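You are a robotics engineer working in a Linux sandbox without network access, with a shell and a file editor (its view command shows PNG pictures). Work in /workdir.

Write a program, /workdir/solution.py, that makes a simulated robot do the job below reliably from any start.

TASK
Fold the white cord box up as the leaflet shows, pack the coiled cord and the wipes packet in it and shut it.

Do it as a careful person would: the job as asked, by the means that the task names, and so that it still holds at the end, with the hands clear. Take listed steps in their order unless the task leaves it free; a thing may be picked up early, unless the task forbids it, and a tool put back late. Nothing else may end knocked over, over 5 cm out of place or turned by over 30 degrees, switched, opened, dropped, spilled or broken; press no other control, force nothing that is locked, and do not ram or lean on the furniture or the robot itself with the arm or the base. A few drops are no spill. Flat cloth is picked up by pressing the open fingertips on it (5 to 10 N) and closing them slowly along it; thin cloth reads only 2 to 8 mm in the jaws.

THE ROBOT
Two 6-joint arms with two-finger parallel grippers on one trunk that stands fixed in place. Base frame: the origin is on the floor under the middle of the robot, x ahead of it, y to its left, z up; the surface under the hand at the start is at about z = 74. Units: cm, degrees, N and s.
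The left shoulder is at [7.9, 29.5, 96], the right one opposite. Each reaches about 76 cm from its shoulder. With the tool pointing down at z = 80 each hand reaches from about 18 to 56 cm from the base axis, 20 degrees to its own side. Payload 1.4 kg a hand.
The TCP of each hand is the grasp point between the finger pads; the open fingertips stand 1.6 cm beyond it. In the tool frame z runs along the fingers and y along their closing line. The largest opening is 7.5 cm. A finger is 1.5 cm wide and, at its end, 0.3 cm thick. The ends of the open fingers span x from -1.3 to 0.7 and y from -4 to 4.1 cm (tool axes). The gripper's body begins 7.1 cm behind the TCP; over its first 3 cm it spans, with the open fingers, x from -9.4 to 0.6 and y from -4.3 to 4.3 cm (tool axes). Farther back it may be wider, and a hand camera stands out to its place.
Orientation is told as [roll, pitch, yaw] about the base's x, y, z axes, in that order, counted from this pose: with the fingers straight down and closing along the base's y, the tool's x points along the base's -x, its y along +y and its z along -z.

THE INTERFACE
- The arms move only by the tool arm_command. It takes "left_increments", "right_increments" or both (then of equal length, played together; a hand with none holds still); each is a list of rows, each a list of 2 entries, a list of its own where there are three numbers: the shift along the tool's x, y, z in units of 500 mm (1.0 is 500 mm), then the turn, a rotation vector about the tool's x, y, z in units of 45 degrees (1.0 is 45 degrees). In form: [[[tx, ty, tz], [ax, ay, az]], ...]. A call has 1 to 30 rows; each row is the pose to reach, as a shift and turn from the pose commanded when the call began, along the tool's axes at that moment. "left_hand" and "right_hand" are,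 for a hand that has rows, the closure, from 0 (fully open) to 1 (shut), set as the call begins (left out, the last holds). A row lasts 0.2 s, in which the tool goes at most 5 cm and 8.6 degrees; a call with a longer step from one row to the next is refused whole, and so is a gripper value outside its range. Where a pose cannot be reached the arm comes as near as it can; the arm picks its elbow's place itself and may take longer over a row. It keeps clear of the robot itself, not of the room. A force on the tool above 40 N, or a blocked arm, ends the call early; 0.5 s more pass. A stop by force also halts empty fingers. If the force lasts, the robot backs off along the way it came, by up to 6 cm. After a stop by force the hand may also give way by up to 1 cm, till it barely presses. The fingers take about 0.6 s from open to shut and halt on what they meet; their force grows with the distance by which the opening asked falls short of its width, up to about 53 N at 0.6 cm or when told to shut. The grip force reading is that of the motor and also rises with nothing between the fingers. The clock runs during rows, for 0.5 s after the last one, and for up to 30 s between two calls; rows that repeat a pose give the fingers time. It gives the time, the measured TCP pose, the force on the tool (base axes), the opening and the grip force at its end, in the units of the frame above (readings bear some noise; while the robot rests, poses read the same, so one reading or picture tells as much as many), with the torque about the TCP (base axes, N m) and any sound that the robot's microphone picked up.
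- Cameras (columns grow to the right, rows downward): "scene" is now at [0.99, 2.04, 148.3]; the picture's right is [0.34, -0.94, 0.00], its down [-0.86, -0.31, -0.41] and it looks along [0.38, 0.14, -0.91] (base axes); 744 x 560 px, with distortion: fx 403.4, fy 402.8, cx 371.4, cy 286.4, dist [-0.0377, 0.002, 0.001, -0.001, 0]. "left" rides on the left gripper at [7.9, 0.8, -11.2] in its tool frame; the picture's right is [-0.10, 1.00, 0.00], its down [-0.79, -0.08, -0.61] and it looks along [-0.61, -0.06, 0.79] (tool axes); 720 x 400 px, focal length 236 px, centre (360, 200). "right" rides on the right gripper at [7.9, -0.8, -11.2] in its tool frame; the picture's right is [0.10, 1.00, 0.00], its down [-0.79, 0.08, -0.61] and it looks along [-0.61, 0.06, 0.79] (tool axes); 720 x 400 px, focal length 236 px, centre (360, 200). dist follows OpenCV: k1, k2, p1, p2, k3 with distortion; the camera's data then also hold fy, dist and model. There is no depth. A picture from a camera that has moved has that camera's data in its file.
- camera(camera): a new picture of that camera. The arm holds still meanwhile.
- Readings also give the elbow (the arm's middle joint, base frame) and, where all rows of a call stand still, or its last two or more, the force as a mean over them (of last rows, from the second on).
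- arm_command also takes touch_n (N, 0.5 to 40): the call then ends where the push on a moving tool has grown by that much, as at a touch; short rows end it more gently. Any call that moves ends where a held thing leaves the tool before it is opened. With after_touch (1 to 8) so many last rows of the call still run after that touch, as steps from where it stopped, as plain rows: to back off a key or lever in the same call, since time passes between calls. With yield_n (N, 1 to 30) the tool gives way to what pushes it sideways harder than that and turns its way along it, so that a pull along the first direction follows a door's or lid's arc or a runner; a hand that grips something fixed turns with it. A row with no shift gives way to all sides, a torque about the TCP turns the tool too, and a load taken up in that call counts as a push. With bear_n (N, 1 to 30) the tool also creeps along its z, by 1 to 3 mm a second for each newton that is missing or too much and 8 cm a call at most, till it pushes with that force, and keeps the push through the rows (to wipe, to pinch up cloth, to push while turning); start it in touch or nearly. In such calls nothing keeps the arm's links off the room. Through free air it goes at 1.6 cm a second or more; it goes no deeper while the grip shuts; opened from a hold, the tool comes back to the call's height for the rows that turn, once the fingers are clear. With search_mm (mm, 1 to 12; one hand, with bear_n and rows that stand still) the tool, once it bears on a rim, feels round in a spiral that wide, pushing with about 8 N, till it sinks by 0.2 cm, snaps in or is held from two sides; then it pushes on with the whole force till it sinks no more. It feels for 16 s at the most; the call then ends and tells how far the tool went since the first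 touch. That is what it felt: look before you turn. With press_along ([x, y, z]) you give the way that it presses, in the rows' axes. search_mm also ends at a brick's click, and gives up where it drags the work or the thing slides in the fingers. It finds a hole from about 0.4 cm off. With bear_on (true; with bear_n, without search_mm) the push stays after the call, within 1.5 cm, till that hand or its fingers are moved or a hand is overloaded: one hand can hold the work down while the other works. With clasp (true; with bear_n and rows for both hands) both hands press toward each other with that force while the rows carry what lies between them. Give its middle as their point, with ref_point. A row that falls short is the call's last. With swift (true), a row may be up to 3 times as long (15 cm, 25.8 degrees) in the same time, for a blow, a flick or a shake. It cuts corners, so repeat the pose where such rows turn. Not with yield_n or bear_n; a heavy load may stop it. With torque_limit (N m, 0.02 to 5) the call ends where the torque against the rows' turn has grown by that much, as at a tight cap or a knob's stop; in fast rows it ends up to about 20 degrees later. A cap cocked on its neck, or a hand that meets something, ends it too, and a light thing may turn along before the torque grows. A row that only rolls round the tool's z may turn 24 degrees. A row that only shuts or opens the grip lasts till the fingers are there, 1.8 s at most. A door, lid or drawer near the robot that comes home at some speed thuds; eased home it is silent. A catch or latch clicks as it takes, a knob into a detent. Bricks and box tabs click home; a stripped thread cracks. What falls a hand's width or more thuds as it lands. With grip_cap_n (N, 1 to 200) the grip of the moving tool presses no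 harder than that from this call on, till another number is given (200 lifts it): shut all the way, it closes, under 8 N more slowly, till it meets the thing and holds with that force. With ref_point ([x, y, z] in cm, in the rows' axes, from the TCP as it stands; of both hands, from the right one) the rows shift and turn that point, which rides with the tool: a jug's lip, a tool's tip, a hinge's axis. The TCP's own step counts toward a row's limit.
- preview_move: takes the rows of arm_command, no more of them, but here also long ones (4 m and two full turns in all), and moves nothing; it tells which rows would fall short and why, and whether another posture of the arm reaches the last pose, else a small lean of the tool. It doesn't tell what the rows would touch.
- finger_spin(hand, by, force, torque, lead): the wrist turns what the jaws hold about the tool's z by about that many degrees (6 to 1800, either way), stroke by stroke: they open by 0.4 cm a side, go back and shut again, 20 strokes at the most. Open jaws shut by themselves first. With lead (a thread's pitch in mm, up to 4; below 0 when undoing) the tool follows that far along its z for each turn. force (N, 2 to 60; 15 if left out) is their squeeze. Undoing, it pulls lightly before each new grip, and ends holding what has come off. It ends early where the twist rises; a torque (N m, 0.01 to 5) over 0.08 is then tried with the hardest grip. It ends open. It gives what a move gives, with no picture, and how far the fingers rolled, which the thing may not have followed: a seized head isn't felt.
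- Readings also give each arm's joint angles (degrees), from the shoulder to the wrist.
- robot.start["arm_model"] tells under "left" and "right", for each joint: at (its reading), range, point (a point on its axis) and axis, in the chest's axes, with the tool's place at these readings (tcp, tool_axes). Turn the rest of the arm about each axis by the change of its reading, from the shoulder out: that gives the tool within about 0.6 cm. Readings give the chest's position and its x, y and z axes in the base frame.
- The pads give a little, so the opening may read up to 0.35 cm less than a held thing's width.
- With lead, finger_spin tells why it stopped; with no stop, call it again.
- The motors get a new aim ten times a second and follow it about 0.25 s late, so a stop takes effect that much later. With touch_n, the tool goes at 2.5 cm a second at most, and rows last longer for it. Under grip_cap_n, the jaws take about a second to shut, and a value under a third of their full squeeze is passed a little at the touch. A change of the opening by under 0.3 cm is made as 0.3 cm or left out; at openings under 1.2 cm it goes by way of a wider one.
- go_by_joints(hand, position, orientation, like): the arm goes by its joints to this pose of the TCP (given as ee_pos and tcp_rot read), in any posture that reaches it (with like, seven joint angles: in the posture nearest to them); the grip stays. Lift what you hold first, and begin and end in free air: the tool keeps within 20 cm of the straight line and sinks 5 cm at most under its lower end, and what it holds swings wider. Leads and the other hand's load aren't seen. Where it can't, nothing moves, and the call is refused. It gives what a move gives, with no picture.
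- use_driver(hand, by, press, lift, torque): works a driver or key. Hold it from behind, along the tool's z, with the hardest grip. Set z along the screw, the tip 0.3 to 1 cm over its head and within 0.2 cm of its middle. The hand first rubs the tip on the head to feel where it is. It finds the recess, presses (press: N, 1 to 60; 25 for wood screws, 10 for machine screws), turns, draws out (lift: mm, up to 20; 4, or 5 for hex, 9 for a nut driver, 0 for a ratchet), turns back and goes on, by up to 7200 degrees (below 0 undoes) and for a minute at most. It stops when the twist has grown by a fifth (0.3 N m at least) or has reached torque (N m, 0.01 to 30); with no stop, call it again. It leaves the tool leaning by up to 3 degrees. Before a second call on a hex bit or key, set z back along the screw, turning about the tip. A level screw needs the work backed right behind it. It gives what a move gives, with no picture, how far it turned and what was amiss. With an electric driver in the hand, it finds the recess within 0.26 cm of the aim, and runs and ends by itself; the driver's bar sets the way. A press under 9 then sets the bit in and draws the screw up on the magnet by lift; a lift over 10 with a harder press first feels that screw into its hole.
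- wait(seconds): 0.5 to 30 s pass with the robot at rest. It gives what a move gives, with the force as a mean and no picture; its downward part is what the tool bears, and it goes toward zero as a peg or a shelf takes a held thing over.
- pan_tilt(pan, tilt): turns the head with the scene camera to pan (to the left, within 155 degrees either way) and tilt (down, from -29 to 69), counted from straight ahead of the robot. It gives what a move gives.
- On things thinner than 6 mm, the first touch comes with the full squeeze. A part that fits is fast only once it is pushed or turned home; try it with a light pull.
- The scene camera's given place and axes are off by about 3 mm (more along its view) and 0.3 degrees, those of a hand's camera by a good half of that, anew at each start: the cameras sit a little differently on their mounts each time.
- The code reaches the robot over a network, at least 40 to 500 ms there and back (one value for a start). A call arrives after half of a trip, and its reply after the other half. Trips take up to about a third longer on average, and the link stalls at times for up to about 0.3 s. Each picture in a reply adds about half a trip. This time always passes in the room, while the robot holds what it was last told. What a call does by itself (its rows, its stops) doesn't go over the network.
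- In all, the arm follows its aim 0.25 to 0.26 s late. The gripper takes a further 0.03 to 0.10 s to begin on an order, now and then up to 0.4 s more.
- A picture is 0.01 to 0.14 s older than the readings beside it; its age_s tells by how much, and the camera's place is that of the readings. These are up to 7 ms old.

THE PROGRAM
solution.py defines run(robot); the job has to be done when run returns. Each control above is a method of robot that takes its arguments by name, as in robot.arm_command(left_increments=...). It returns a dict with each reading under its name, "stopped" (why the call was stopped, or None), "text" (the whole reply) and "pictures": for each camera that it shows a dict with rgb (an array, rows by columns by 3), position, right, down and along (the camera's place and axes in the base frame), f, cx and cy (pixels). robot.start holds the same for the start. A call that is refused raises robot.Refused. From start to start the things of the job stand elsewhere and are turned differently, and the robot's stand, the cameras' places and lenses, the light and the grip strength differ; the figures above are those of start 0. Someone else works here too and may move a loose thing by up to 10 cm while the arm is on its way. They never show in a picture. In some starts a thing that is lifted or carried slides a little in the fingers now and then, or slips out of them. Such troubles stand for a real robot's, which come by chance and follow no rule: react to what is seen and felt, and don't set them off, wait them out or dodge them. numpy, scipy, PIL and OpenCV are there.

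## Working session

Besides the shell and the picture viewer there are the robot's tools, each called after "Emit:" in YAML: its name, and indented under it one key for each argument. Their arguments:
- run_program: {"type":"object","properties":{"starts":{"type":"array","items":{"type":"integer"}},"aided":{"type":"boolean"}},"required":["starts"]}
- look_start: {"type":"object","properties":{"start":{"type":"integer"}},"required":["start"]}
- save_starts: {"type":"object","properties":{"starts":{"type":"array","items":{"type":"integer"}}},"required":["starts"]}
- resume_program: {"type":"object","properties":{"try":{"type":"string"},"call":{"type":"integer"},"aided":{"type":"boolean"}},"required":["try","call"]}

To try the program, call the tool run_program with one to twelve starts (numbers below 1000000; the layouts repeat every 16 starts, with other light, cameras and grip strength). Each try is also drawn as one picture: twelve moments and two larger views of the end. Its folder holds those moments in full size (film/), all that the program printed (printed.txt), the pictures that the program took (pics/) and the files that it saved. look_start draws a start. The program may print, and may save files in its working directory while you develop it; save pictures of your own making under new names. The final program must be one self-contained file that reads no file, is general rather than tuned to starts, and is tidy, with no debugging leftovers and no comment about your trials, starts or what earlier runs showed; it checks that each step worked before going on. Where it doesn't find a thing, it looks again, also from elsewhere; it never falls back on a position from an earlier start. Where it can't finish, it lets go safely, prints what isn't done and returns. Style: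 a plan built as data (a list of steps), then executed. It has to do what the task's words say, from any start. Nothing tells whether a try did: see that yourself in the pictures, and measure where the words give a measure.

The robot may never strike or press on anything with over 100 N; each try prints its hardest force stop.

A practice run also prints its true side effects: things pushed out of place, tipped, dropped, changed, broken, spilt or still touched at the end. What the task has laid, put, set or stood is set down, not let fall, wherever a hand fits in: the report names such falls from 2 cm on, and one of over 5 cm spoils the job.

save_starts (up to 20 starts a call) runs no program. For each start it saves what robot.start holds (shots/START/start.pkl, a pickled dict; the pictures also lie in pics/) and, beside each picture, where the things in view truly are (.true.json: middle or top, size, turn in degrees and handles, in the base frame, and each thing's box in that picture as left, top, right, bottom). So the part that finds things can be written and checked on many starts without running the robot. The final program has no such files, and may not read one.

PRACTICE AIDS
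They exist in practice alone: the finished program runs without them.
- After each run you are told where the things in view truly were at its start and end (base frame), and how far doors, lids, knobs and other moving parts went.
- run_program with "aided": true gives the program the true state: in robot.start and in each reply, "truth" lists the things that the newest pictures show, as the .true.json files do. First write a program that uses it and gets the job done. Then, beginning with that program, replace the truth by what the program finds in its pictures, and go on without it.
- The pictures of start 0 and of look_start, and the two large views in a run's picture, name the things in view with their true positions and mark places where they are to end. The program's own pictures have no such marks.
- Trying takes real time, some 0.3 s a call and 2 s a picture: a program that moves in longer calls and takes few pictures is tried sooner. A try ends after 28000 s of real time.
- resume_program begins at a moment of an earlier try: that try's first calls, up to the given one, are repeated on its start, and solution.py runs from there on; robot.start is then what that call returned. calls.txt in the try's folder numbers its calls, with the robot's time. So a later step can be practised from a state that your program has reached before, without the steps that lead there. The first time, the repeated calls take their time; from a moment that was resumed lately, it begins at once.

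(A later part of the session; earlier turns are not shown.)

```bash
cd /workdir && wc -l src/*.py && cat src/b_arm.py src/f_job.py
```

```text
   97 src/a_geom.py
  153 src/b_arm.py
  116 src/c_card.py
  268 src/d_see.py
  166 src/e_rig.py
  176 src/f_job.py
  305 src/g_fold.py
  241 src/h_pack.py
   59 src/i_plan.py
  117 src/x_dev.py
 1698 total

# ---------------------------------------------------------------- one arm

JOINTS = [0, 1, 3, 4, 5, 6]                 # the readings' joints that really move
FRICTION = np.array([0.40, 1.25, 0.85, 0.70, 0.62, 0.65])   # degrees a joint trails its command
STIFFNESS = np.array([80.0, 80.0, 80.0, 10.0, 10.0, 10.0])  # N m a radian
TRAIL_BIAS = np.array([0.0, 0.0, -0.2, 0.0, 0.0, 0.0])
# Prior spread of: joint offsets (6), base turn and shift (6), tool turn and shift (6), backlash (6)
ERROR_SPREAD = np.array([2, 3, 3, 3, 3, 3, .7, 1.2, .7, 1.5, 1, 1, 1.5, .5, 2, .25, .25, .25, .25, .05, .05, .1, .1, .15])


class Arm:
    """Kinematics of one arm, and the learned difference between its readings and its true pose."""

    def __init__(self, side, start):
        model = start["arm_model"][side]
        chest = pose(start["chest position"], np.array(start["chest axes"], float).T)
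        self.side = side
        self.zero = np.array(model["at"], float)[JOINTS]
        self.limits = np.array(model["range"], float)[JOINTS]
        self.points = apply(chest, np.array(model["point"])[JOINTS])
        self.axes = np.array(model["axis"], float)[JOINTS] @ chest[:3, :3].T
        self.axes /= np.linalg.norm(self.axes, axis=1)[:, None]
        self.home = chest @ pose(model["tcp"], Rotation.from_matrix(np.array(model["tool_axes"]).T).as_matrix())
        self.cross = np.array([[[0, -z, y], [z, 0, -x], [-y, x, 0]] for x, y, z in self.axes])
        self.cross2 = self.cross @ self.cross
        self.error = np.zeros(len(ERROR_SPREAD))
        self.to_fingers = np.eye(4)         # from the tool as its camera implies it to the real fingers
        self.sightings = []
        self.play = np.zeros(6)             # the side, -1 to 1, from which each joint came
        self.lead = np.zeros(6)             # how far each joint's command is ahead of its aim
        self.push = np.zeros(3)             # the force that the fingertips are to exert
        self.q = None
        self.read(start)
        self.command = self.reading
        self.aim = self.q.copy()

    def read(self, reply):
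        self.reading = pose(reply[self.side + "_ee_pos"], rpy(*reply[self.side + "_tcp_rot"]))
        q = self.solve(self.reading, np.array(reply[self.side + "_joint angles"], float)[JOINTS], margin=-9)[0]
        self.moved = np.zeros(6) if self.q is None else q - self.q
        self.play = np.clip(self.play + self.moved / 0.3, -1, 1)
        self.q = q
        self.width = reply[self.side + "_gripper_width"]
        self.force = np.array(reply[self.side + "_ft_force"], float)

    def chain(self, q):
        """The nominal tool pose, and each joint's point and axis."""
        angles = np.radians(q - self.zero)
        turns = np.eye(3) + np.sin(angles)[:, None, None] * self.cross + (1 - np.cos(angles))[:, None, None] * self.cross2
        rotation, shift, points, axes = np.eye(3), np.zeros(3), [], []
        for point, axis, step in zip(self.points, self.axes, turns):
            points.append(rotation @ point + shift)
            axes.append(rotation @ axis)
            rotation = rotation @ step
            shift = points[-1] - rotation @ point
        return pose(shift, rotation) @ self.home, np.array(points), np.array(axes)

    def solve(self, target, seed, margin=2.5):
        """Joint angles for a nominal pose, and by how much (cm) they miss it."""
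        q = np.array(seed, float)
        for _ in range(40):
            tool, points, axes = self.chain(q)
            gap = np.r_[target[:3, 3] - tool[:3, 3], 0.2 * to_rotvec(target[:3, :3] @ tool[:3, :3].T)]
            if np.linalg.norm(gap) < 2e-3:
                break
            jacobian = np.r_[np.radians(np.cross(axes, tool[:3, 3] - points).T), 0.2 * axes.T]
            step = np.linalg.solve(jacobian.T @ jacobian + 1e-4 * np.eye(6), jacobian.T @ gap)
            moved = np.clip(q + step * min(1, 25 / np.abs(step).max()), self.limits[:, 0] + margin, self.limits[:, 1] - margin)
            if np.abs(moved - q).max() < 1e-3:
                break
            q = moved
        return q, np.linalg.norm(gap)

    def base_error(self, error):
        return pose(self.points[0]) @ small_pose(error[6:12]) @ pose(-self.points[0])

    def seen_pose(self, q, play, error):
        return self.base_error(error) @ self.chain(q + error[:6] - error[18:] * play)[0] @ small_pose(error[12:18])

    def true_pose(self):
        return self.seen_pose(self.q, self.play, self.error) @ self.to_fingers

    def joints_for(self, target, seed):
        """Joint readings at which the real fingers are at the target (backlash aside), and the miss."""
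        nominal = inverse(self.base_error(self.error)) @ target @ inverse(small_pose(self.error[12:18]) @ self.to_fingers)
        offset = self.error[:6]
        self.limits += offset[:, None]
        q, miss = self.solve(nominal, seed + offset)
        self.limits -= offset[:, None]
        return q - offset, miss

    def learn(self):
        """Fit the error model to all sightings: (joints, play, seen tool pose, weight matrix)."""
        def misfit(x):
            error = x * ERROR_SPREAD
            rows = [x]
            for q, play, seen, weight in self.sightings:
                gap = inverse(seen) @ self.seen_pose(q, play, error)
                rows.append(weight @ np.r_[to_rotvec(gap[:3, :3]), gap[:3, 3]])
            return np.concatenate(rows)
        fit = least_squares(misfit, self.error / ERROR_SPREAD, loss="soft_l1", f_scale=2.0, max_nfev=12)
        self.error = fit.x * ERROR_SPREAD

    def commands(self, path, pushes):
        """Nominal poses to command so that the real fingers follow the path and push, soft joints and all."""
        out = []
        for target, self.push in zip(path, pushes):
            q, miss = self.joints_for(target, self.aim)
            if miss > 0.25:
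                raise Failure("the %s arm cannot reach %s" % (self.side, np.round(target[:3, 3], 1)))
            self.lead = np.clip(self.lead + (q - self.aim) * FRICTION / 0.15, -FRICTION, FRICTION)
            self.aim = q
            out.append(self.command_now())
        return out

    def give(self):
        """Degrees that each joint gives way for each newton at the fingertips."""
        tool, points, axes = self.chain(self.aim)
        return np.degrees(np.cross(axes, apply(tool, (0, 0, TIP)) - points) / 100 / STIFFNESS[:, None])

    def command_now(self):
        self.sent = self.aim + self.lead + self.error[18:] * np.clip(self.lead / FRICTION, -1, 1) + self.give() @ self.push
        return self.chain(np.clip(self.sent + TRAIL_BIAS, self.limits[:, 0] + 0.7, self.limits[:, 1] - 0.7))[0]

    def tip_stiffness(self):
        """Force at the fingertips for each cm that they are pushed aside."""
        tool, points, axes = self.chain(self.aim)
        levers = np.cross(axes, apply(tool, (0, 0, TIP)) - points)
        return np.linalg.inv(levers.T @ (levers / STIFFNESS[:, None]) / 100)

    def adapt(self, limit):
        """Tell the load on the fingertips from the joints' friction, and aim anew with it."""
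        give, ahead = self.give(), self.sent - self.q
        load = np.clip(give @ self.push, ahead - FRICTION, ahead + FRICTION)
        load = np.where(self.moved * np.sign(self.lead) > 0.1, ahead - np.sign(self.lead) * FRICTION, load)
        push = np.linalg.lstsq(give / FRICTION[:, None], load / FRICTION, rcond=None)[0]
        rest = np.clip(load - give @ push, -FRICTION, FRICTION)
        self.push = np.minimum(push * min(1, limit / (np.linalg.norm(push) + 1e-9)), (limit, limit, 2))
        gap = self.aim + self.error[18:] * self.play - self.q
        self.lead = np.sign(np.where(np.abs(gap) > 0.06, gap, self.lead)) * FRICTION + 0.9 * rest
        return self.command_now()

    def correct(self):
        """The next command that takes the joints from where they stick to their aim."""
        gap = self.aim + self.error[18:] * self.play - self.q
        for j in range(6):
            if abs(gap[j]) > 0.06:
                same_way = gap[j] * self.lead[j] > 0
                self.lead[j] = self.lead[j] + gap[j] if same_way else np.sign(gap[j]) * FRICTION[j] * 0.95
        self.lead = np.clip(self.lead, -2.5 * FRICTION, 2.5 * FRICTION)
        return self.command_now()



# ---------------------------------------------------------------- moving about the box
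# Spots are written for the left hand, in a frame at the box whose first axis points away from the robot;
# for the right hand they are mirrored.

OTHER = {"left": "right", "right": "left"}
ASIDE = {side: pose((30, 35 * SIGN[side], 100), DOWN) for side in HANDS}
HEAD_TURNS = ((3, 60), (20, 65), (-14, 65))
FAR_CORNER = (-0.6, -0.17, 0)               # of the shut fingertips, in tool axes
NO_PUSH = (0, 0, 0)
ELBOW_BENT = 40                             # degrees; a straighter arm is hard to steer


def lean(roll=0, pitch=0, yaw=0):
    """Fingers down, then yawed, pitched (below 0: pointing ahead) and rolled (below 0: pointing inward)."""
    return turn((1, 0, 0), roll) @ turn((0, 1, 0), pitch) @ turn((0, 0, 1), yaw) @ DOWN


def mirror(side):
    return np.diag([1.0, SIGN[side], 1.0, 1.0])


def back(distance):
    """In tool axes, a step back along the fingers."""
    return pose((0, 0, -distance))


def polar(radius, degrees):
    return radius * np.array([np.cos(np.radians(degrees)), np.sin(np.radians(degrees))])


def steps(first, last, spacing):
    return np.linspace(first, last, int(np.ceil(abs(last - first) / spacing)) + 1)


def expect(condition, otherwise):
    if not condition:
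        raise Failure(otherwise)


class Hands:
    """Keeps track of the box, and moves the hands about it."""

    def __init__(self, robot):
        self.rig = Rig(robot)
        self.box = None
        self.angles = {}                    # of the folds made so far
        self.guesses = []                   # other angles that the step in hand may have left
        self.view = None

    def locate(self):
        """Find the box near where it was, else anywhere, else with the head turned."""
        for head in HEAD_TURNS:
            self.view = view = self.rig.scene_view(head)
            shapes = [{**self.angles, **guess} for guess in [{}] + self.guesses]
            if self.box is None:
                found = search_box(view, {}, (38, 5), range(-180, 180, 6))
            else:
                yaws = heading(self.box) + np.arange(-90, 91, 6)
                found = (best_of(track_box(view, self.box, shape) for shape in shapes)
                         or best_of(search_box(view, shape, self.box[:2, 3], yaws) for shape in shapes))
            if found:
                _, self.box, self.angles = found
                return
        raise Failure("the box is not to be seen")

    def measure(self, name):
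        """The angle of a fold in the last picture."""
        self.angles[name] = scan_fold(self.view, self.box, self.angles, name)
        return self.angles[name]

    def confirm(self, name, low, high):
        """With the hands aside, see that a fold rests between two angles."""
        self.aside()
        self.locate()
        angle = self.angles.get(name, 0)
        expect(low <= angle <= high or low <= self.measure(name) <= high, "the %s rests at %.0f degrees" % (name, angle))

    @property
    def frame(self):
        return self.box @ flat_pose(0, 0, -90 if "left back ear" in self.angles and heading(self.box) > 45 else 0)

    def spot(self, side, tip, rotation, push=NO_PUSH, offset=(0, 0, 0)):
        frame = self.frame @ mirror(side)
        return Spot(frame @ finger_pose(tip, rotation, offset) @ mirror(side), frame[:3, :3] @ push)

    def grip_at(self, side, tip, rotation):
        """The same, as a tool pose in the box frame."""
        return inverse(self.box) @ self.spot(side, tip, rotation).pose

    def go(self, side, *way, **options):
        """way: (tip, rotation[, push[, offset]]) for each spot."""
        self.rig.move({side: [self.spot(side, *spot) for spot in way]}, **options)

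    def follow(self, side, tools, **options):
        self.rig.move({side: [Spot(tool) for tool in tools]}, **options)

    def reachable(self, side, *tools):
        arm = self.rig.arms[side]
        return all(miss < 0.1 and q[2] > ELBOW_BENT for q, miss in (arm.joints_for(tool, arm.aim) for tool in tools))

    def leant(self, side, tool, most):
        """The pose, leant about the fingertips toward the shoulder as far as it takes to reach it; or None."""
        tip = apply(tool, (0, 0, TIP))
        axis = np.cross(tip - self.rig.arms[side].points[0], (0, 0, 1))
        tools = (hinge_pose(tip, axis, angle) @ tool for angle in np.arange(0, most + 1, 2))
        return next((tool for tool in tools if self.reachable(side, tool)), None)

    def within_reach(self, side, tool):
        leant = self.leant(side, tool, 40)
        expect(leant is not None, "the %s arm cannot reach %s" % (side, np.round(tool[:3, 3])))
        return leant

    def first_reachable(self, side, angles, tools):
        """The first of these angles for which the hand can reach all of tools(angle)."""
        angle = next((angle for angle in angles if self.reachable(side, *tools(angle))), None)
        expect(angle is not None, "the %s arm cannot follow the fold" % side)
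        return angle

    def ease(self, side):
        if self.rig.arms[side].push.any():
            self.follow(side, [self.rig.target[side]])

    def rise(self, side, height=8):
        """Stop pushing and go straight up till the fingertips are this high over the table."""
        self.ease(side)
        missing = TABLE_Z + height - apply(self.rig.target[side], (0, 0, TIP))[2]
        if missing > 0.2:
            self.follow(side, [self.within_reach(side, up(missing) @ self.rig.target[side])], step=1.5)

    def withdraw(self, side, distance):
        """Stop pushing and draw the fingers back along themselves."""
        self.ease(side)
        self.follow(side, [self.within_reach(side, self.rig.target[side] @ back(distance))], step=1.5)

    def aside(self, *sides):
        """Take these hands, or both, out of the way and out of the picture."""
        sides = [side for side in sides or HANDS if not np.allclose(self.rig.target[side], ASIDE[side])]
        for side in sides:
            self.rise(side)
        if sides:
            self.rig.move({side: [Spot(ASIDE[side])] for side in sides}, step=4, swing=8)

    def approach(self, ways, opening):
        """Go by poses in the box frame, one list a hand, and see that the box has not been moved meanwhile."""
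        self.rig.move({side: [Spot(self.within_reach(side, self.box @ tool)) for tool in way] for side, way in ways.items()},
                      {side: opening for side in ways}, step=4, swing=8)
        before = self.box
        self.locate()
        expect(close_to(before, self.box, 1.5, 5), "the box has been moved")

    def hold(self, side, u, v, rotation, force, inward=0):
        """Press the card to the table with the shut fingertips, and see where the box is then."""
        self.approach({side: [up(7.7) @ self.grip_at(side, (u, v, 0.3), rotation)]}, 0)
        self.hold_at_once(side, u, v, rotation, force, inward)

    def hold_at_once(self, side, u, v, rotation, force, inward=0):
        """The same without a look beforehand, for a box that lies aslant on the other hand's fingertips."""
        spot = self.spot(side, (u, v, 0.3), rotation, (0, -inward, -force))
        tool = self.within_reach(side, spot.pose)
        self.rise(side)
        self.follow(side, [self.within_reach(side, up(height) @ tool) for height in (7.7, 1.7)], grips={side: 0})
        self.rig.move({side: [Spot(up(-0.1) @ tool), Spot(tool, (0, 0, -force)), Spot(tool, spot.push)]}, step=0.5)
        self.locate()

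    def take_wall(self, side, grip, opening, force):
        """Come down on a standing wall and pinch it. grip: the tool's pose in the box frame."""
        self.approach({side: [up(6) @ grip]}, opening)
        self.follow(side, [self.box @ grip])
        self.rig.settle(side)
        self.rig.grip(side, 0, grip_cap_n=force)
        self.check_pinch(side, "wall")

    def check_pinch(self, side, name):
        expect(0.08 < self.rig.arms[side].width < 1.5, "the %s is not between the fingers" % name)
```

```bash
cd /workdir && cat src/g_fold.py
```

```text
# ---------------------------------------------------------------- folding

SIDE_UPRIGHT = 86                           # degrees, of a side while it is pinched
CREASING = 12                               # seconds for which a fold is held, so that it takes a set
ROLLED = {"left side": 89, "right side": 89, "front wall": 89, "wall top": 82, "inner wall": 97}
ROLL = ("front wall", "wall top", "inner wall")
LID = ("back wall", "lid", "lid flap")


class Folder(Hands):
    """The leaflet's steps. Card springs back, so each fold is taken well past its final angle."""

    def fold_side(self, side):
        name, other = side + " side", OTHER[side]
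        self.guesses = [{name: 0}, {name: 40}, {name: 80}]
        if self.angles.get(name, 0) < 25:
            self.hold(other, *((4.0, 7.9, lean(), 13, 3) if other + " side" in self.angles else (4.5, 12.8, lean(-10), 14)))
            self.pry_side(side)
            self.hold_at_once(other, 0, 2, lean(-20), 20)
        else:
            self.hold(other, 0, 2, lean(-20), 20)
            self.go(side, ((0, 16, 8), lean(-30)), ((0, 15, 1.2), lean(-55)), grips={side: 0})

        def at(angle, force):
            v, w = polar(3.3, angle) + polar(0.45, angle - 90)
            return (0, 8.42 + v, max(0.15 + w, 0.3)), lean(-55 + angle / 15), (0, *polar(force, angle + 90))
        self.go(side, *[at(angle, 5) for angle in steps(15, 145, 10)], step=0.6)
        self.rig.wait(CREASING)
        self.go(side, *[at(angle, 0) for angle in steps(135, 55, 10)], step=0.8)
        self.confirm(name, 66, 96)

    def pry_side(self, side):
        """Lift the side's cut edge by friction, and turn a fingertip in under it."""
        u, v, push, slant = 4.0, 13.1, (0, -8, 0), turn((0, 0, 1), -20)

        def corner(tip, rotation, push=NO_PUSH):
            return tip, rotation, push, FAR_CORNER
        self.go(side, corner((u, v + 1.5, 7), slant @ DOWN), corner((u, v + 1, 2), slant @ DOWN), grips={side: 0})
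        self.rig.settle(side)
        self.go(side, corner((u, v + 0.6, 0), slant @ DOWN, (0, 0, -2)), corner((u, v, 0), slant @ DOWN, (0, -8, -2)),
                corner((u, v, 2), slant @ DOWN, push), step=0.4)
        self.go(side, *[corner((u, v, 2), rotation, push) for rotation in (
            slant @ lean(0, -30), slant @ lean(-36, -30), lean(-36, -30), lean(-50, -30))], swing=3)
        self.go(side, corner((u - 2, v - 0.5, 1.8), lean(-56, -25), (0, -6, 0)),
                corner((u - 5, v - 1.5, 1.3), lean(-60, -10), (0, -4, 0)),
                ((0, v - 2.3, 1.0), lean(-60), (0, -3, 0)), ((1, v - 2.3, 1.0), lean(-60)), step=0.4, swing=3)

    def fold_ear(self, wall, end):
        name, ahead, outward = "%s %s ear" % (wall, end), 1 if end == "back" else -1, SIGN[wall]
        side, flipped = wall if end == "back" else "right", name == "right front ear"

        def at(angle, hand_angle=0):
            """The tool pose that pinches the ear from above. Flipped, the fingers' sloping edges face its hinge."""
            hand_angle = max(angle, hand_angle)
            axes, panel = (self.box @ panel_poses({wall + " side": SIDE_UPRIGHT, name: a})[name] for a in (hand_angle, angle))
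            radial, upward = ahead * axes[:3, 0], outward * axes[:3, 1]
            tilt = 5 if flipped else np.interp(hand_angle, (100, 160), (0, 15))
            rotation = np.c_[-radial, np.cross(upward, radial), -upward] @ turn((0, 1, 0), tilt) @ turn((0, 0, 1), 180 * flipped)
            return finger_pose(apply(panel, (ahead * 10.1, outward * (10.7 if flipped else 10.1), CARD / 2)), rotation)
        now = self.measure(name) if name in self.angles else 0
        self.hold(OTHER[side], *((16, 6.5, lean(-25)) if end == "back" else (0, 15, lean(-20))), 16)
        first = self.first_reachable(side, now + np.arange(0, 60, 3), lambda a: (up(6) @ at(now, a), at(now, a), at(a)))
        self.follow(side, [self.within_reach(side, up(6) @ at(60)), up(6) @ at(now, first)], grips={side: 5}, step=4, swing=8)
        self.follow(side, [at(now, first)])
        self.rig.settle(side)
        self.follow(side, [at(first)], grips={side: 0}, step=0.4, rest=3, grip_cap_n=200)
        self.rig.grip(side, 0)
        self.angles[name] = now
        self.check_pinch(side, name)
        self.follow(side, [at(angle) for angle in steps(first, 120, 8)])
        last = self.first_reachable(side, range(165, 120, -3), lambda a: [at(a)])
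        self.follow(side, [at(angle) for angle in steps(120, last, 8)], rest=10)
        self.check_pinch(side, name)
        self.follow(side, [at(angle) for angle in steps(last, 93 if end == "back" else 84, 8)])
        self.rig.grip(side, 2.5)
        self.angles[name] = 91
        self.confirm(name, 78, 102)

    def side_grip(self, u, flipped=False):
        """The tool's pose, in the box frame, that pinches the standing right side."""
        panel = panel_poses({"right side": SIDE_UPRIGHT})["right side"]
        along, upward = panel[:3, 0], -panel[:3, 1]
        rotation = np.c_[-along, np.cross(upward, along), -upward] @ turn((0, 0, 1), 180 * flipped) @ turn((0, 1, 0), -15)
        return finger_pose(apply(panel, (u, -10.4, CARD / 2)), rotation)

    def front_grip(self, height=2.0):
        """The same for the rolled front wall."""
        return finger_pose((-5.95, 0, height), lean(0, 0, -90))

    def reach_under_front(self):
        """Tip the tray by its far side, so that a fingertip can slip under the flat front wall."""
        self.go("right", ((2, 19, 8), lean(-30)), ((2, 19, 2.5), lean(-52)), grips={"right": 0})
        grip = self.side_grip(2.0, flipped=True)
        self.take_wall("left", grip, 3.5, 200)
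        tilts = [self.box @ hinge_pose(np.array([0, 8.42, 0]), (1, 0, 0), -angle) @ grip for angle in steps(0, 16, 4)]
        self.follow("left", [self.within_reach("left", tilt) for tilt in tilts])
        self.go("right", ((2, 17, 1.0), lean(-52)), ((2, 14, 1.0), lean(-52)), step=1.0)
        self.follow("left", [self.within_reach("left", tilt) for tilt in tilts[:0:-1]])
        self.rig.grip("left", 3)

    def roll_front_wall(self):
        side = "right"
        self.guesses = [dict(zip(ROLL, angles)) for angles in ((0, 0, 0), (10, 5, 4), (50, 0, 0), (56, 30, 2), (56, 58, 2))] + [ROLLED]

        def rising(angle):
            y, w = polar(8.6, angle) + polar(0.4, angle - 90)
            return (0, 6.27 + y, 0.15 + w), lean(np.interp(angle, (15, 60, 85), (-50, -32, -5))), (0, *polar(2, angle + 90))

        def rolling(*angles):
            """The leading fingertip on the inner wall, and an opening at which the other one clears the front wall."""
            u, _, w = apply(panel_poses(dict(zip(ROLL, angles)))["inner wall"], (-15.1, 0, -0.1))
            opening = 6.75 + u if angles[2] > 20 else 5.8
            return self.spot(side, (0, -u, w - 0.3 * min(1, angles[2] / 12)), lean(-3), NO_PUSH, (0, -opening / 2 - 0.1, 0)).pose, opening

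        def press(limit, *states):
            for state in states:
                self.rig.press_to(side, *rolling(*state), limit=limit, within=0.3)
        if self.angles.get("front wall", 0) > 83:
            return self.angles.update(ROLLED)
        if self.angles.get("front wall", 0) < 25:
            self.reach_under_front()
            self.hold_at_once("left", -1.5, 1.5, lean(-30), 20)
            expect(self.measure("front wall") > 3, "the fingertip is not under the front wall")
            self.go(side, *[rising(angle) for angle in steps(15, 83, 8)], step=0.8)
            self.rig.move({side: [Spot(rolling(82, 5, 5)[0], self.rig.arms[side].push)]}, {side: 5.8}, step=0.8)
            press(10, (92, 15, 10), (93, 30, 12))
        else:
            self.hold("left", -1.5, 1.5, lean(-30), 20)
            self.go(side, ((0, 17, 12), lean(-3)), ((0, 17, 7.3), lean(-3)), grips={side: 5.8})
        press(10, (94, 44, 12), (94, 58, 12))
        # The wall pushes the ears in and wedges between them. Drawing it out frees them, and creases its top.
        for _ in range(3):
            press(10, (86, 72, 12), (76, 84, 12), (66, 94, 12), (56, 104, 12))
            self.rig.wait(CREASING)
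            self.follow(side, [rolling(*state)[0] for state in ((58, 85, 8), (62, 58, 3), (72, 56, 3), (80, 56, 3))], step=0.6)
            press(18, (83, 66, 8), (83, 80, 12), (84, 92, 14), (86, 92, 26), (87, 92, 40), (88, 92, 54), (88, 92, 66))
            self.rig.wait(2)
            if self.rig.tip_error(side)[2] < 0.8:
                break
        expect(self.rig.tip_error(side)[2] < 0.8, "the inner wall does not go down")
        self.ease(side)
        self.withdraw("left", 8)
        self.aside("left")
        for opening in (2.1, 1.4):
            self.rig.press_to(side, self.spot(side, (0, 6.45 - opening / 2, 1.7), lean()).pose, opening, limit=6, within=0.3)
        self.seat_tabs(side, self.box @ self.front_grip(1.7))
        self.confirm("front wall", 83, 97)
        self.angles.update(ROLLED)

    def seat_tabs(self, side, tool):
        """Pinch the rolled wall and let up by degrees, till the tabs catch in the mouths of their slots."""
        for _ in range(10):
            self.follow(side, [tool])
            self.rig.grip(side, 0.85, grip_cap_n=200)
            self.rig.move({side: [Spot(tool, (0, 0, -10))]}, rest=2)
            self.rig.grip(side, 1.25)
            self.follow(side, [tool], grips={side: 2}, rest=3)
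            if self.rig.grip(side, 0, grip_cap_n=2) < 1.1:
                break
        self.rig.grip(side, 6.5, grip_cap_n=200)

    def click_tabs(self):
        """Press on top of the rolled wall, which drives its tabs into their slots in the floor."""
        side, upright = "right", lean(0, 0, -90)
        for v in (0, 4.5, -4.5):
            if self.rig.clicks >= 2:
                break
            self.approach({side: [finger_pose((-5.9, v, 8), upright)]}, 0)
            self.follow(side, [self.box @ finger_pose((-5.9, v, 5.9), upright)])
            self.rig.settle(side, within=0.15)
            tool = self.box @ finger_pose((-5.9, v, 5.1), upright)
            self.rig.move({side: [Spot(tool), Spot(tool, (0, 0, -15))]}, step=0.4, rest=2)
            if self.rig.clicks < 2:
                self.rig.move({side: [Spot(tool, (0, 0, -27))]}, rest=5)
            self.rise(side)
        expect(self.rig.clicks >= 2, "the tabs have not clicked")
        self.aside()

    def raise_lid(self):
        side, grip = "left", self.front_grip()
        self.guesses = [{"back wall": angle, "lid": 0} for angle in (0, 20, 32, 44)] + [{"back wall": 5, "lid": 4}]
        self.go(side, ((0, 30, 8), lean(-30)), ((0, 29, 2.5), lean(-50)), grips={side: 0})
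        if self.angles.get("back wall", 0) < 10:
            self.take_wall("right", grip, 4, 20)
            tilts = [self.box @ hinge_pose(np.array([-6.4, 0, 0]), (0, 1, 0), -angle) @ grip for angle in steps(0, 10, 3)]
            self.follow("right", tilts)
            self.go(side, ((0, 27, 1.0), lean(-50)), ((0, 24, 1.0), lean(-50)), step=1.0)
            self.follow("right", tilts[:0:-1])
            self.rig.grip("right", 3.5, grip_cap_n=200)
        self.hold_at_once("right", -1.5, -1, lean(-20), 20)

        def rising(angle, force):
            y, w = polar(17.6, angle) + polar(0.4, angle - 90)
            return (0, 6.23 + y, 0.15 + w), lean(np.interp(angle, (10, 60, 95), (-50, -45, -35))), (0, *polar(force, angle + 90))
        self.go(side, *[rising(angle, 1.5) for angle in steps(8, 97, 5)], step=1.2)
        self.rig.wait(CREASING)
        self.go(side, *[rising(angle, 0) for angle in steps(92, 38, 5)], step=1.2)
        self.go(side, ((0, 26, 12), lean(-45)))
        self.confirm("back wall", 33, 60)

    def fold_wing(self, wall):
        side, name, outward = "left", wall + " lid wing", SIGN[wall]
        now = self.measure(name) if name in self.angles else 0
        self.hold("right", -1.5, -1, lean(-20), 20)
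        rest = self.angles["back wall"]

        def at(angle, back_wall=65, hand_angle=0):
            """The tool pose that pinches the wing from the lid's free edge."""
            hand_angle = max(angle, hand_angle)
            axes, panel = (self.box @ panel_poses({"back wall": back_wall, name: a})[name] for a in (hand_angle, angle))
            radial, upward = outward * axes[:3, 1], axes[:3, 0]
            rotation = np.c_[-radial, np.cross(upward, radial), -upward] @ turn((0, 1, 0), np.interp(hand_angle, (100, 160), (0, 12)))
            return finger_pose(apply(panel, (18.6, outward * 10.4, CARD / 2)), rotation)
        first = self.first_reachable(side, now + np.arange(0, 60, 3),
                                     lambda a: (at(now, rest, a) @ back(7), at(now, rest, a), at(a, rest)))
        self.follow(side, [at(now, rest, 70) @ back(9), at(now, rest, first) @ back(7)], grips={side: 6})
        self.follow(side, [at(now, rest, first)])
        self.rig.settle(side)
        self.follow(side, [at(first, rest)], grips={side: 0}, step=0.4, rest=3, grip_cap_n=200)
        self.rig.grip(side, 0)
        self.angles[name] = now
        self.check_pinch(side, name)
        self.follow(side, [at(angle, np.interp(angle, (first, max(first, 90)), (rest, 65))) for angle in steps(first, 120, 8)])
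        last = self.first_reachable(side, range(156, 120, -3), lambda a: [at(a)])
        self.follow(side, [at(angle) for angle in steps(120, last, 8)])
        self.rig.wait(CREASING)
        self.check_pinch(side, name)
        self.follow(side, [at(angle, np.interp(angle, (90, last), (rest, 65))) for angle in steps(last, 90, 8)])
        self.rig.grip(side, 3)
        self.withdraw(side, 8)
        self.angles[name] = 88
        self.confirm(name, 82, 104)

    def fold_flap(self):
        """The flap is creased only lightly: its spring against the front wall is what keeps the lid shut."""
        side, name = "left", "lid flap"
        self.hold("right", -1.5, -0.8, lean(-28), 20)
        rest, now = self.angles["back wall"], self.angles.get(name, 0)

        def at(angle, back_wall):
            panel = self.box @ panel_poses({"back wall": back_wall, name: angle})[name]
            upward, across = panel[:3, 0], panel[:3, 1]
            return finger_pose(apply(panel, (23.9, 0, CARD / 2)), np.c_[across, np.cross(across, upward), -upward])
        self.follow(side, [self.within_reach(side, at(30, rest) @ back(8)), at(now, rest) @ back(5), at(now, rest)], grips={side: 5})
        self.rig.settle(side)
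        self.rig.grip(side, 0, grip_cap_n=200)
        self.check_pinch(side, name)
        self.angles[name] = 30
        lowered = self.first_reachable(side, range(26, 8, -2), lambda back_wall: [at(102, back_wall + 2)])
        self.follow(side, [at(40, 40), at(80, 32), at(102, lowered)], step=1, swing=4, rest=5)
        self.check_pinch(side, name)
        self.follow(side, [at(80, 32), at(58, rest)], step=1, swing=4)
        self.rig.grip(side, 3)
        self.withdraw(side, 5)
        self.angles[name] = 55
        self.confirm("back wall", 30, 60)

    def tuck_flap(self):
        """Bring the lid down between the open fingers, which bend the flap in behind the front wall."""
        side = "left"
        self.approach({"right": [self.grip_at("right", (-3.5, 7, 9), lean(-58))]}, 0)
        self.go("right", ((-3.5, 5.85, 6), lean(-58)))
        self.rig.settle("right", within=0.15)
        self.go("right", ((-3.5, 5.85, 5.1), lean(-58)), ((-3.5, 5.85, 5.1), lean(-58), (0, 0, -8)), step=0.4)
        rest = np.array([self.angles.get(name, 0) for name in LID])

        def at(angles, on_flap=3.1, on_lid=2.9, gap=-0.35):
            """The pose and the opening that put a fingertip this far from the flap's crease on either side of it."""
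            poses = panel_poses(dict(zip(LID, np.maximum(angles, rest))))
            leading = apply(poses["lid flap"], (22.5 + on_flap, 0, -gap))
            across = apply(poses["lid"], (22.5 - on_lid, 0, 0)) - leading
            roll, opening = max(-50, np.degrees(np.arctan2(across[2], across[0]))), np.linalg.norm(across)
            return self.spot(side, (0, leading[0], leading[2]), lean(roll), NO_PUSH, (0, -opening / 2, 0)).pose, opening

        def lowering(angle, roll):
            u, _, w = apply(panel_poses({"back wall": 87, "lid": angle})["lid"], (17.1, 0, 0))
            return Spot(self.spot(side, (0, u, w), lean(roll), NO_PUSH, (0, 3.6, 0)).pose, (0, 0, -4))
        self.follow(side, [at(rest, 1.6, gap=gap)[0] for gap in (5, 1)], grips={side: 4.2})
        self.rig.settle(side, within=0.3)
        self.follow(side, [at((angle, 0, 0), 1.6)[0] for angle in steps(rest[0], 76, 8)], step=0.8)
        for state in (((88, 7, 58), 1.6), ((90, 16, 62), 1.7), ((90, 18, 70),), ((90, 20, 86),), ((90, 26, 100),), ((90, 36, 104),),
                      ((90, 48, 106), 3.1, 3.2), ((89, 56, 110), 3.1, 3.5), ((88, 64, 112), 3.1, 4.1),
                      ((87, 70, 112), 3.1, 4.7), ((87, 75, 108), 3.1, 5.4)):
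            self.rig.press_to(side, *at(*state), limit=10, within=0.25)
        self.rig.move({side: [lowering(78, 7), lowering(84, -4), lowering(88, -10)]}, {side: 7.2}, step=0.6, rest=2)
        self.withdraw("right", 8)
        self.aside("right")
        self.rise(side, 9)

    def shut_lid(self):
        side = "left"
        self.guesses = [dict(zip(LID, angles)) for angles in ((88, 93, 86), (86, 81, 93), *product((45, 55), (0, 20, 45), (60,)))]
        if self.angles["back wall"] + self.angles.get("lid", 0) < 150:
            self.tuck_flap()
        self.go(side, ((0, -2.5, 9), lean(-10)), grips={side: 0})
        self.rig.settle(side)
        for height in (6.5, 5.6, 4.8):
            self.rig.press_to(side, self.spot(side, (0, -2.8, height), lean(-10)).pose, 0, limit=12, within=0.15)
        self.rig.wait(CREASING)
        self.aside()
        self.rig.wait(3)
        self.locate()
        expect(self.angles["back wall"] + self.angles["lid"] > 174, "the lid stands open")
```

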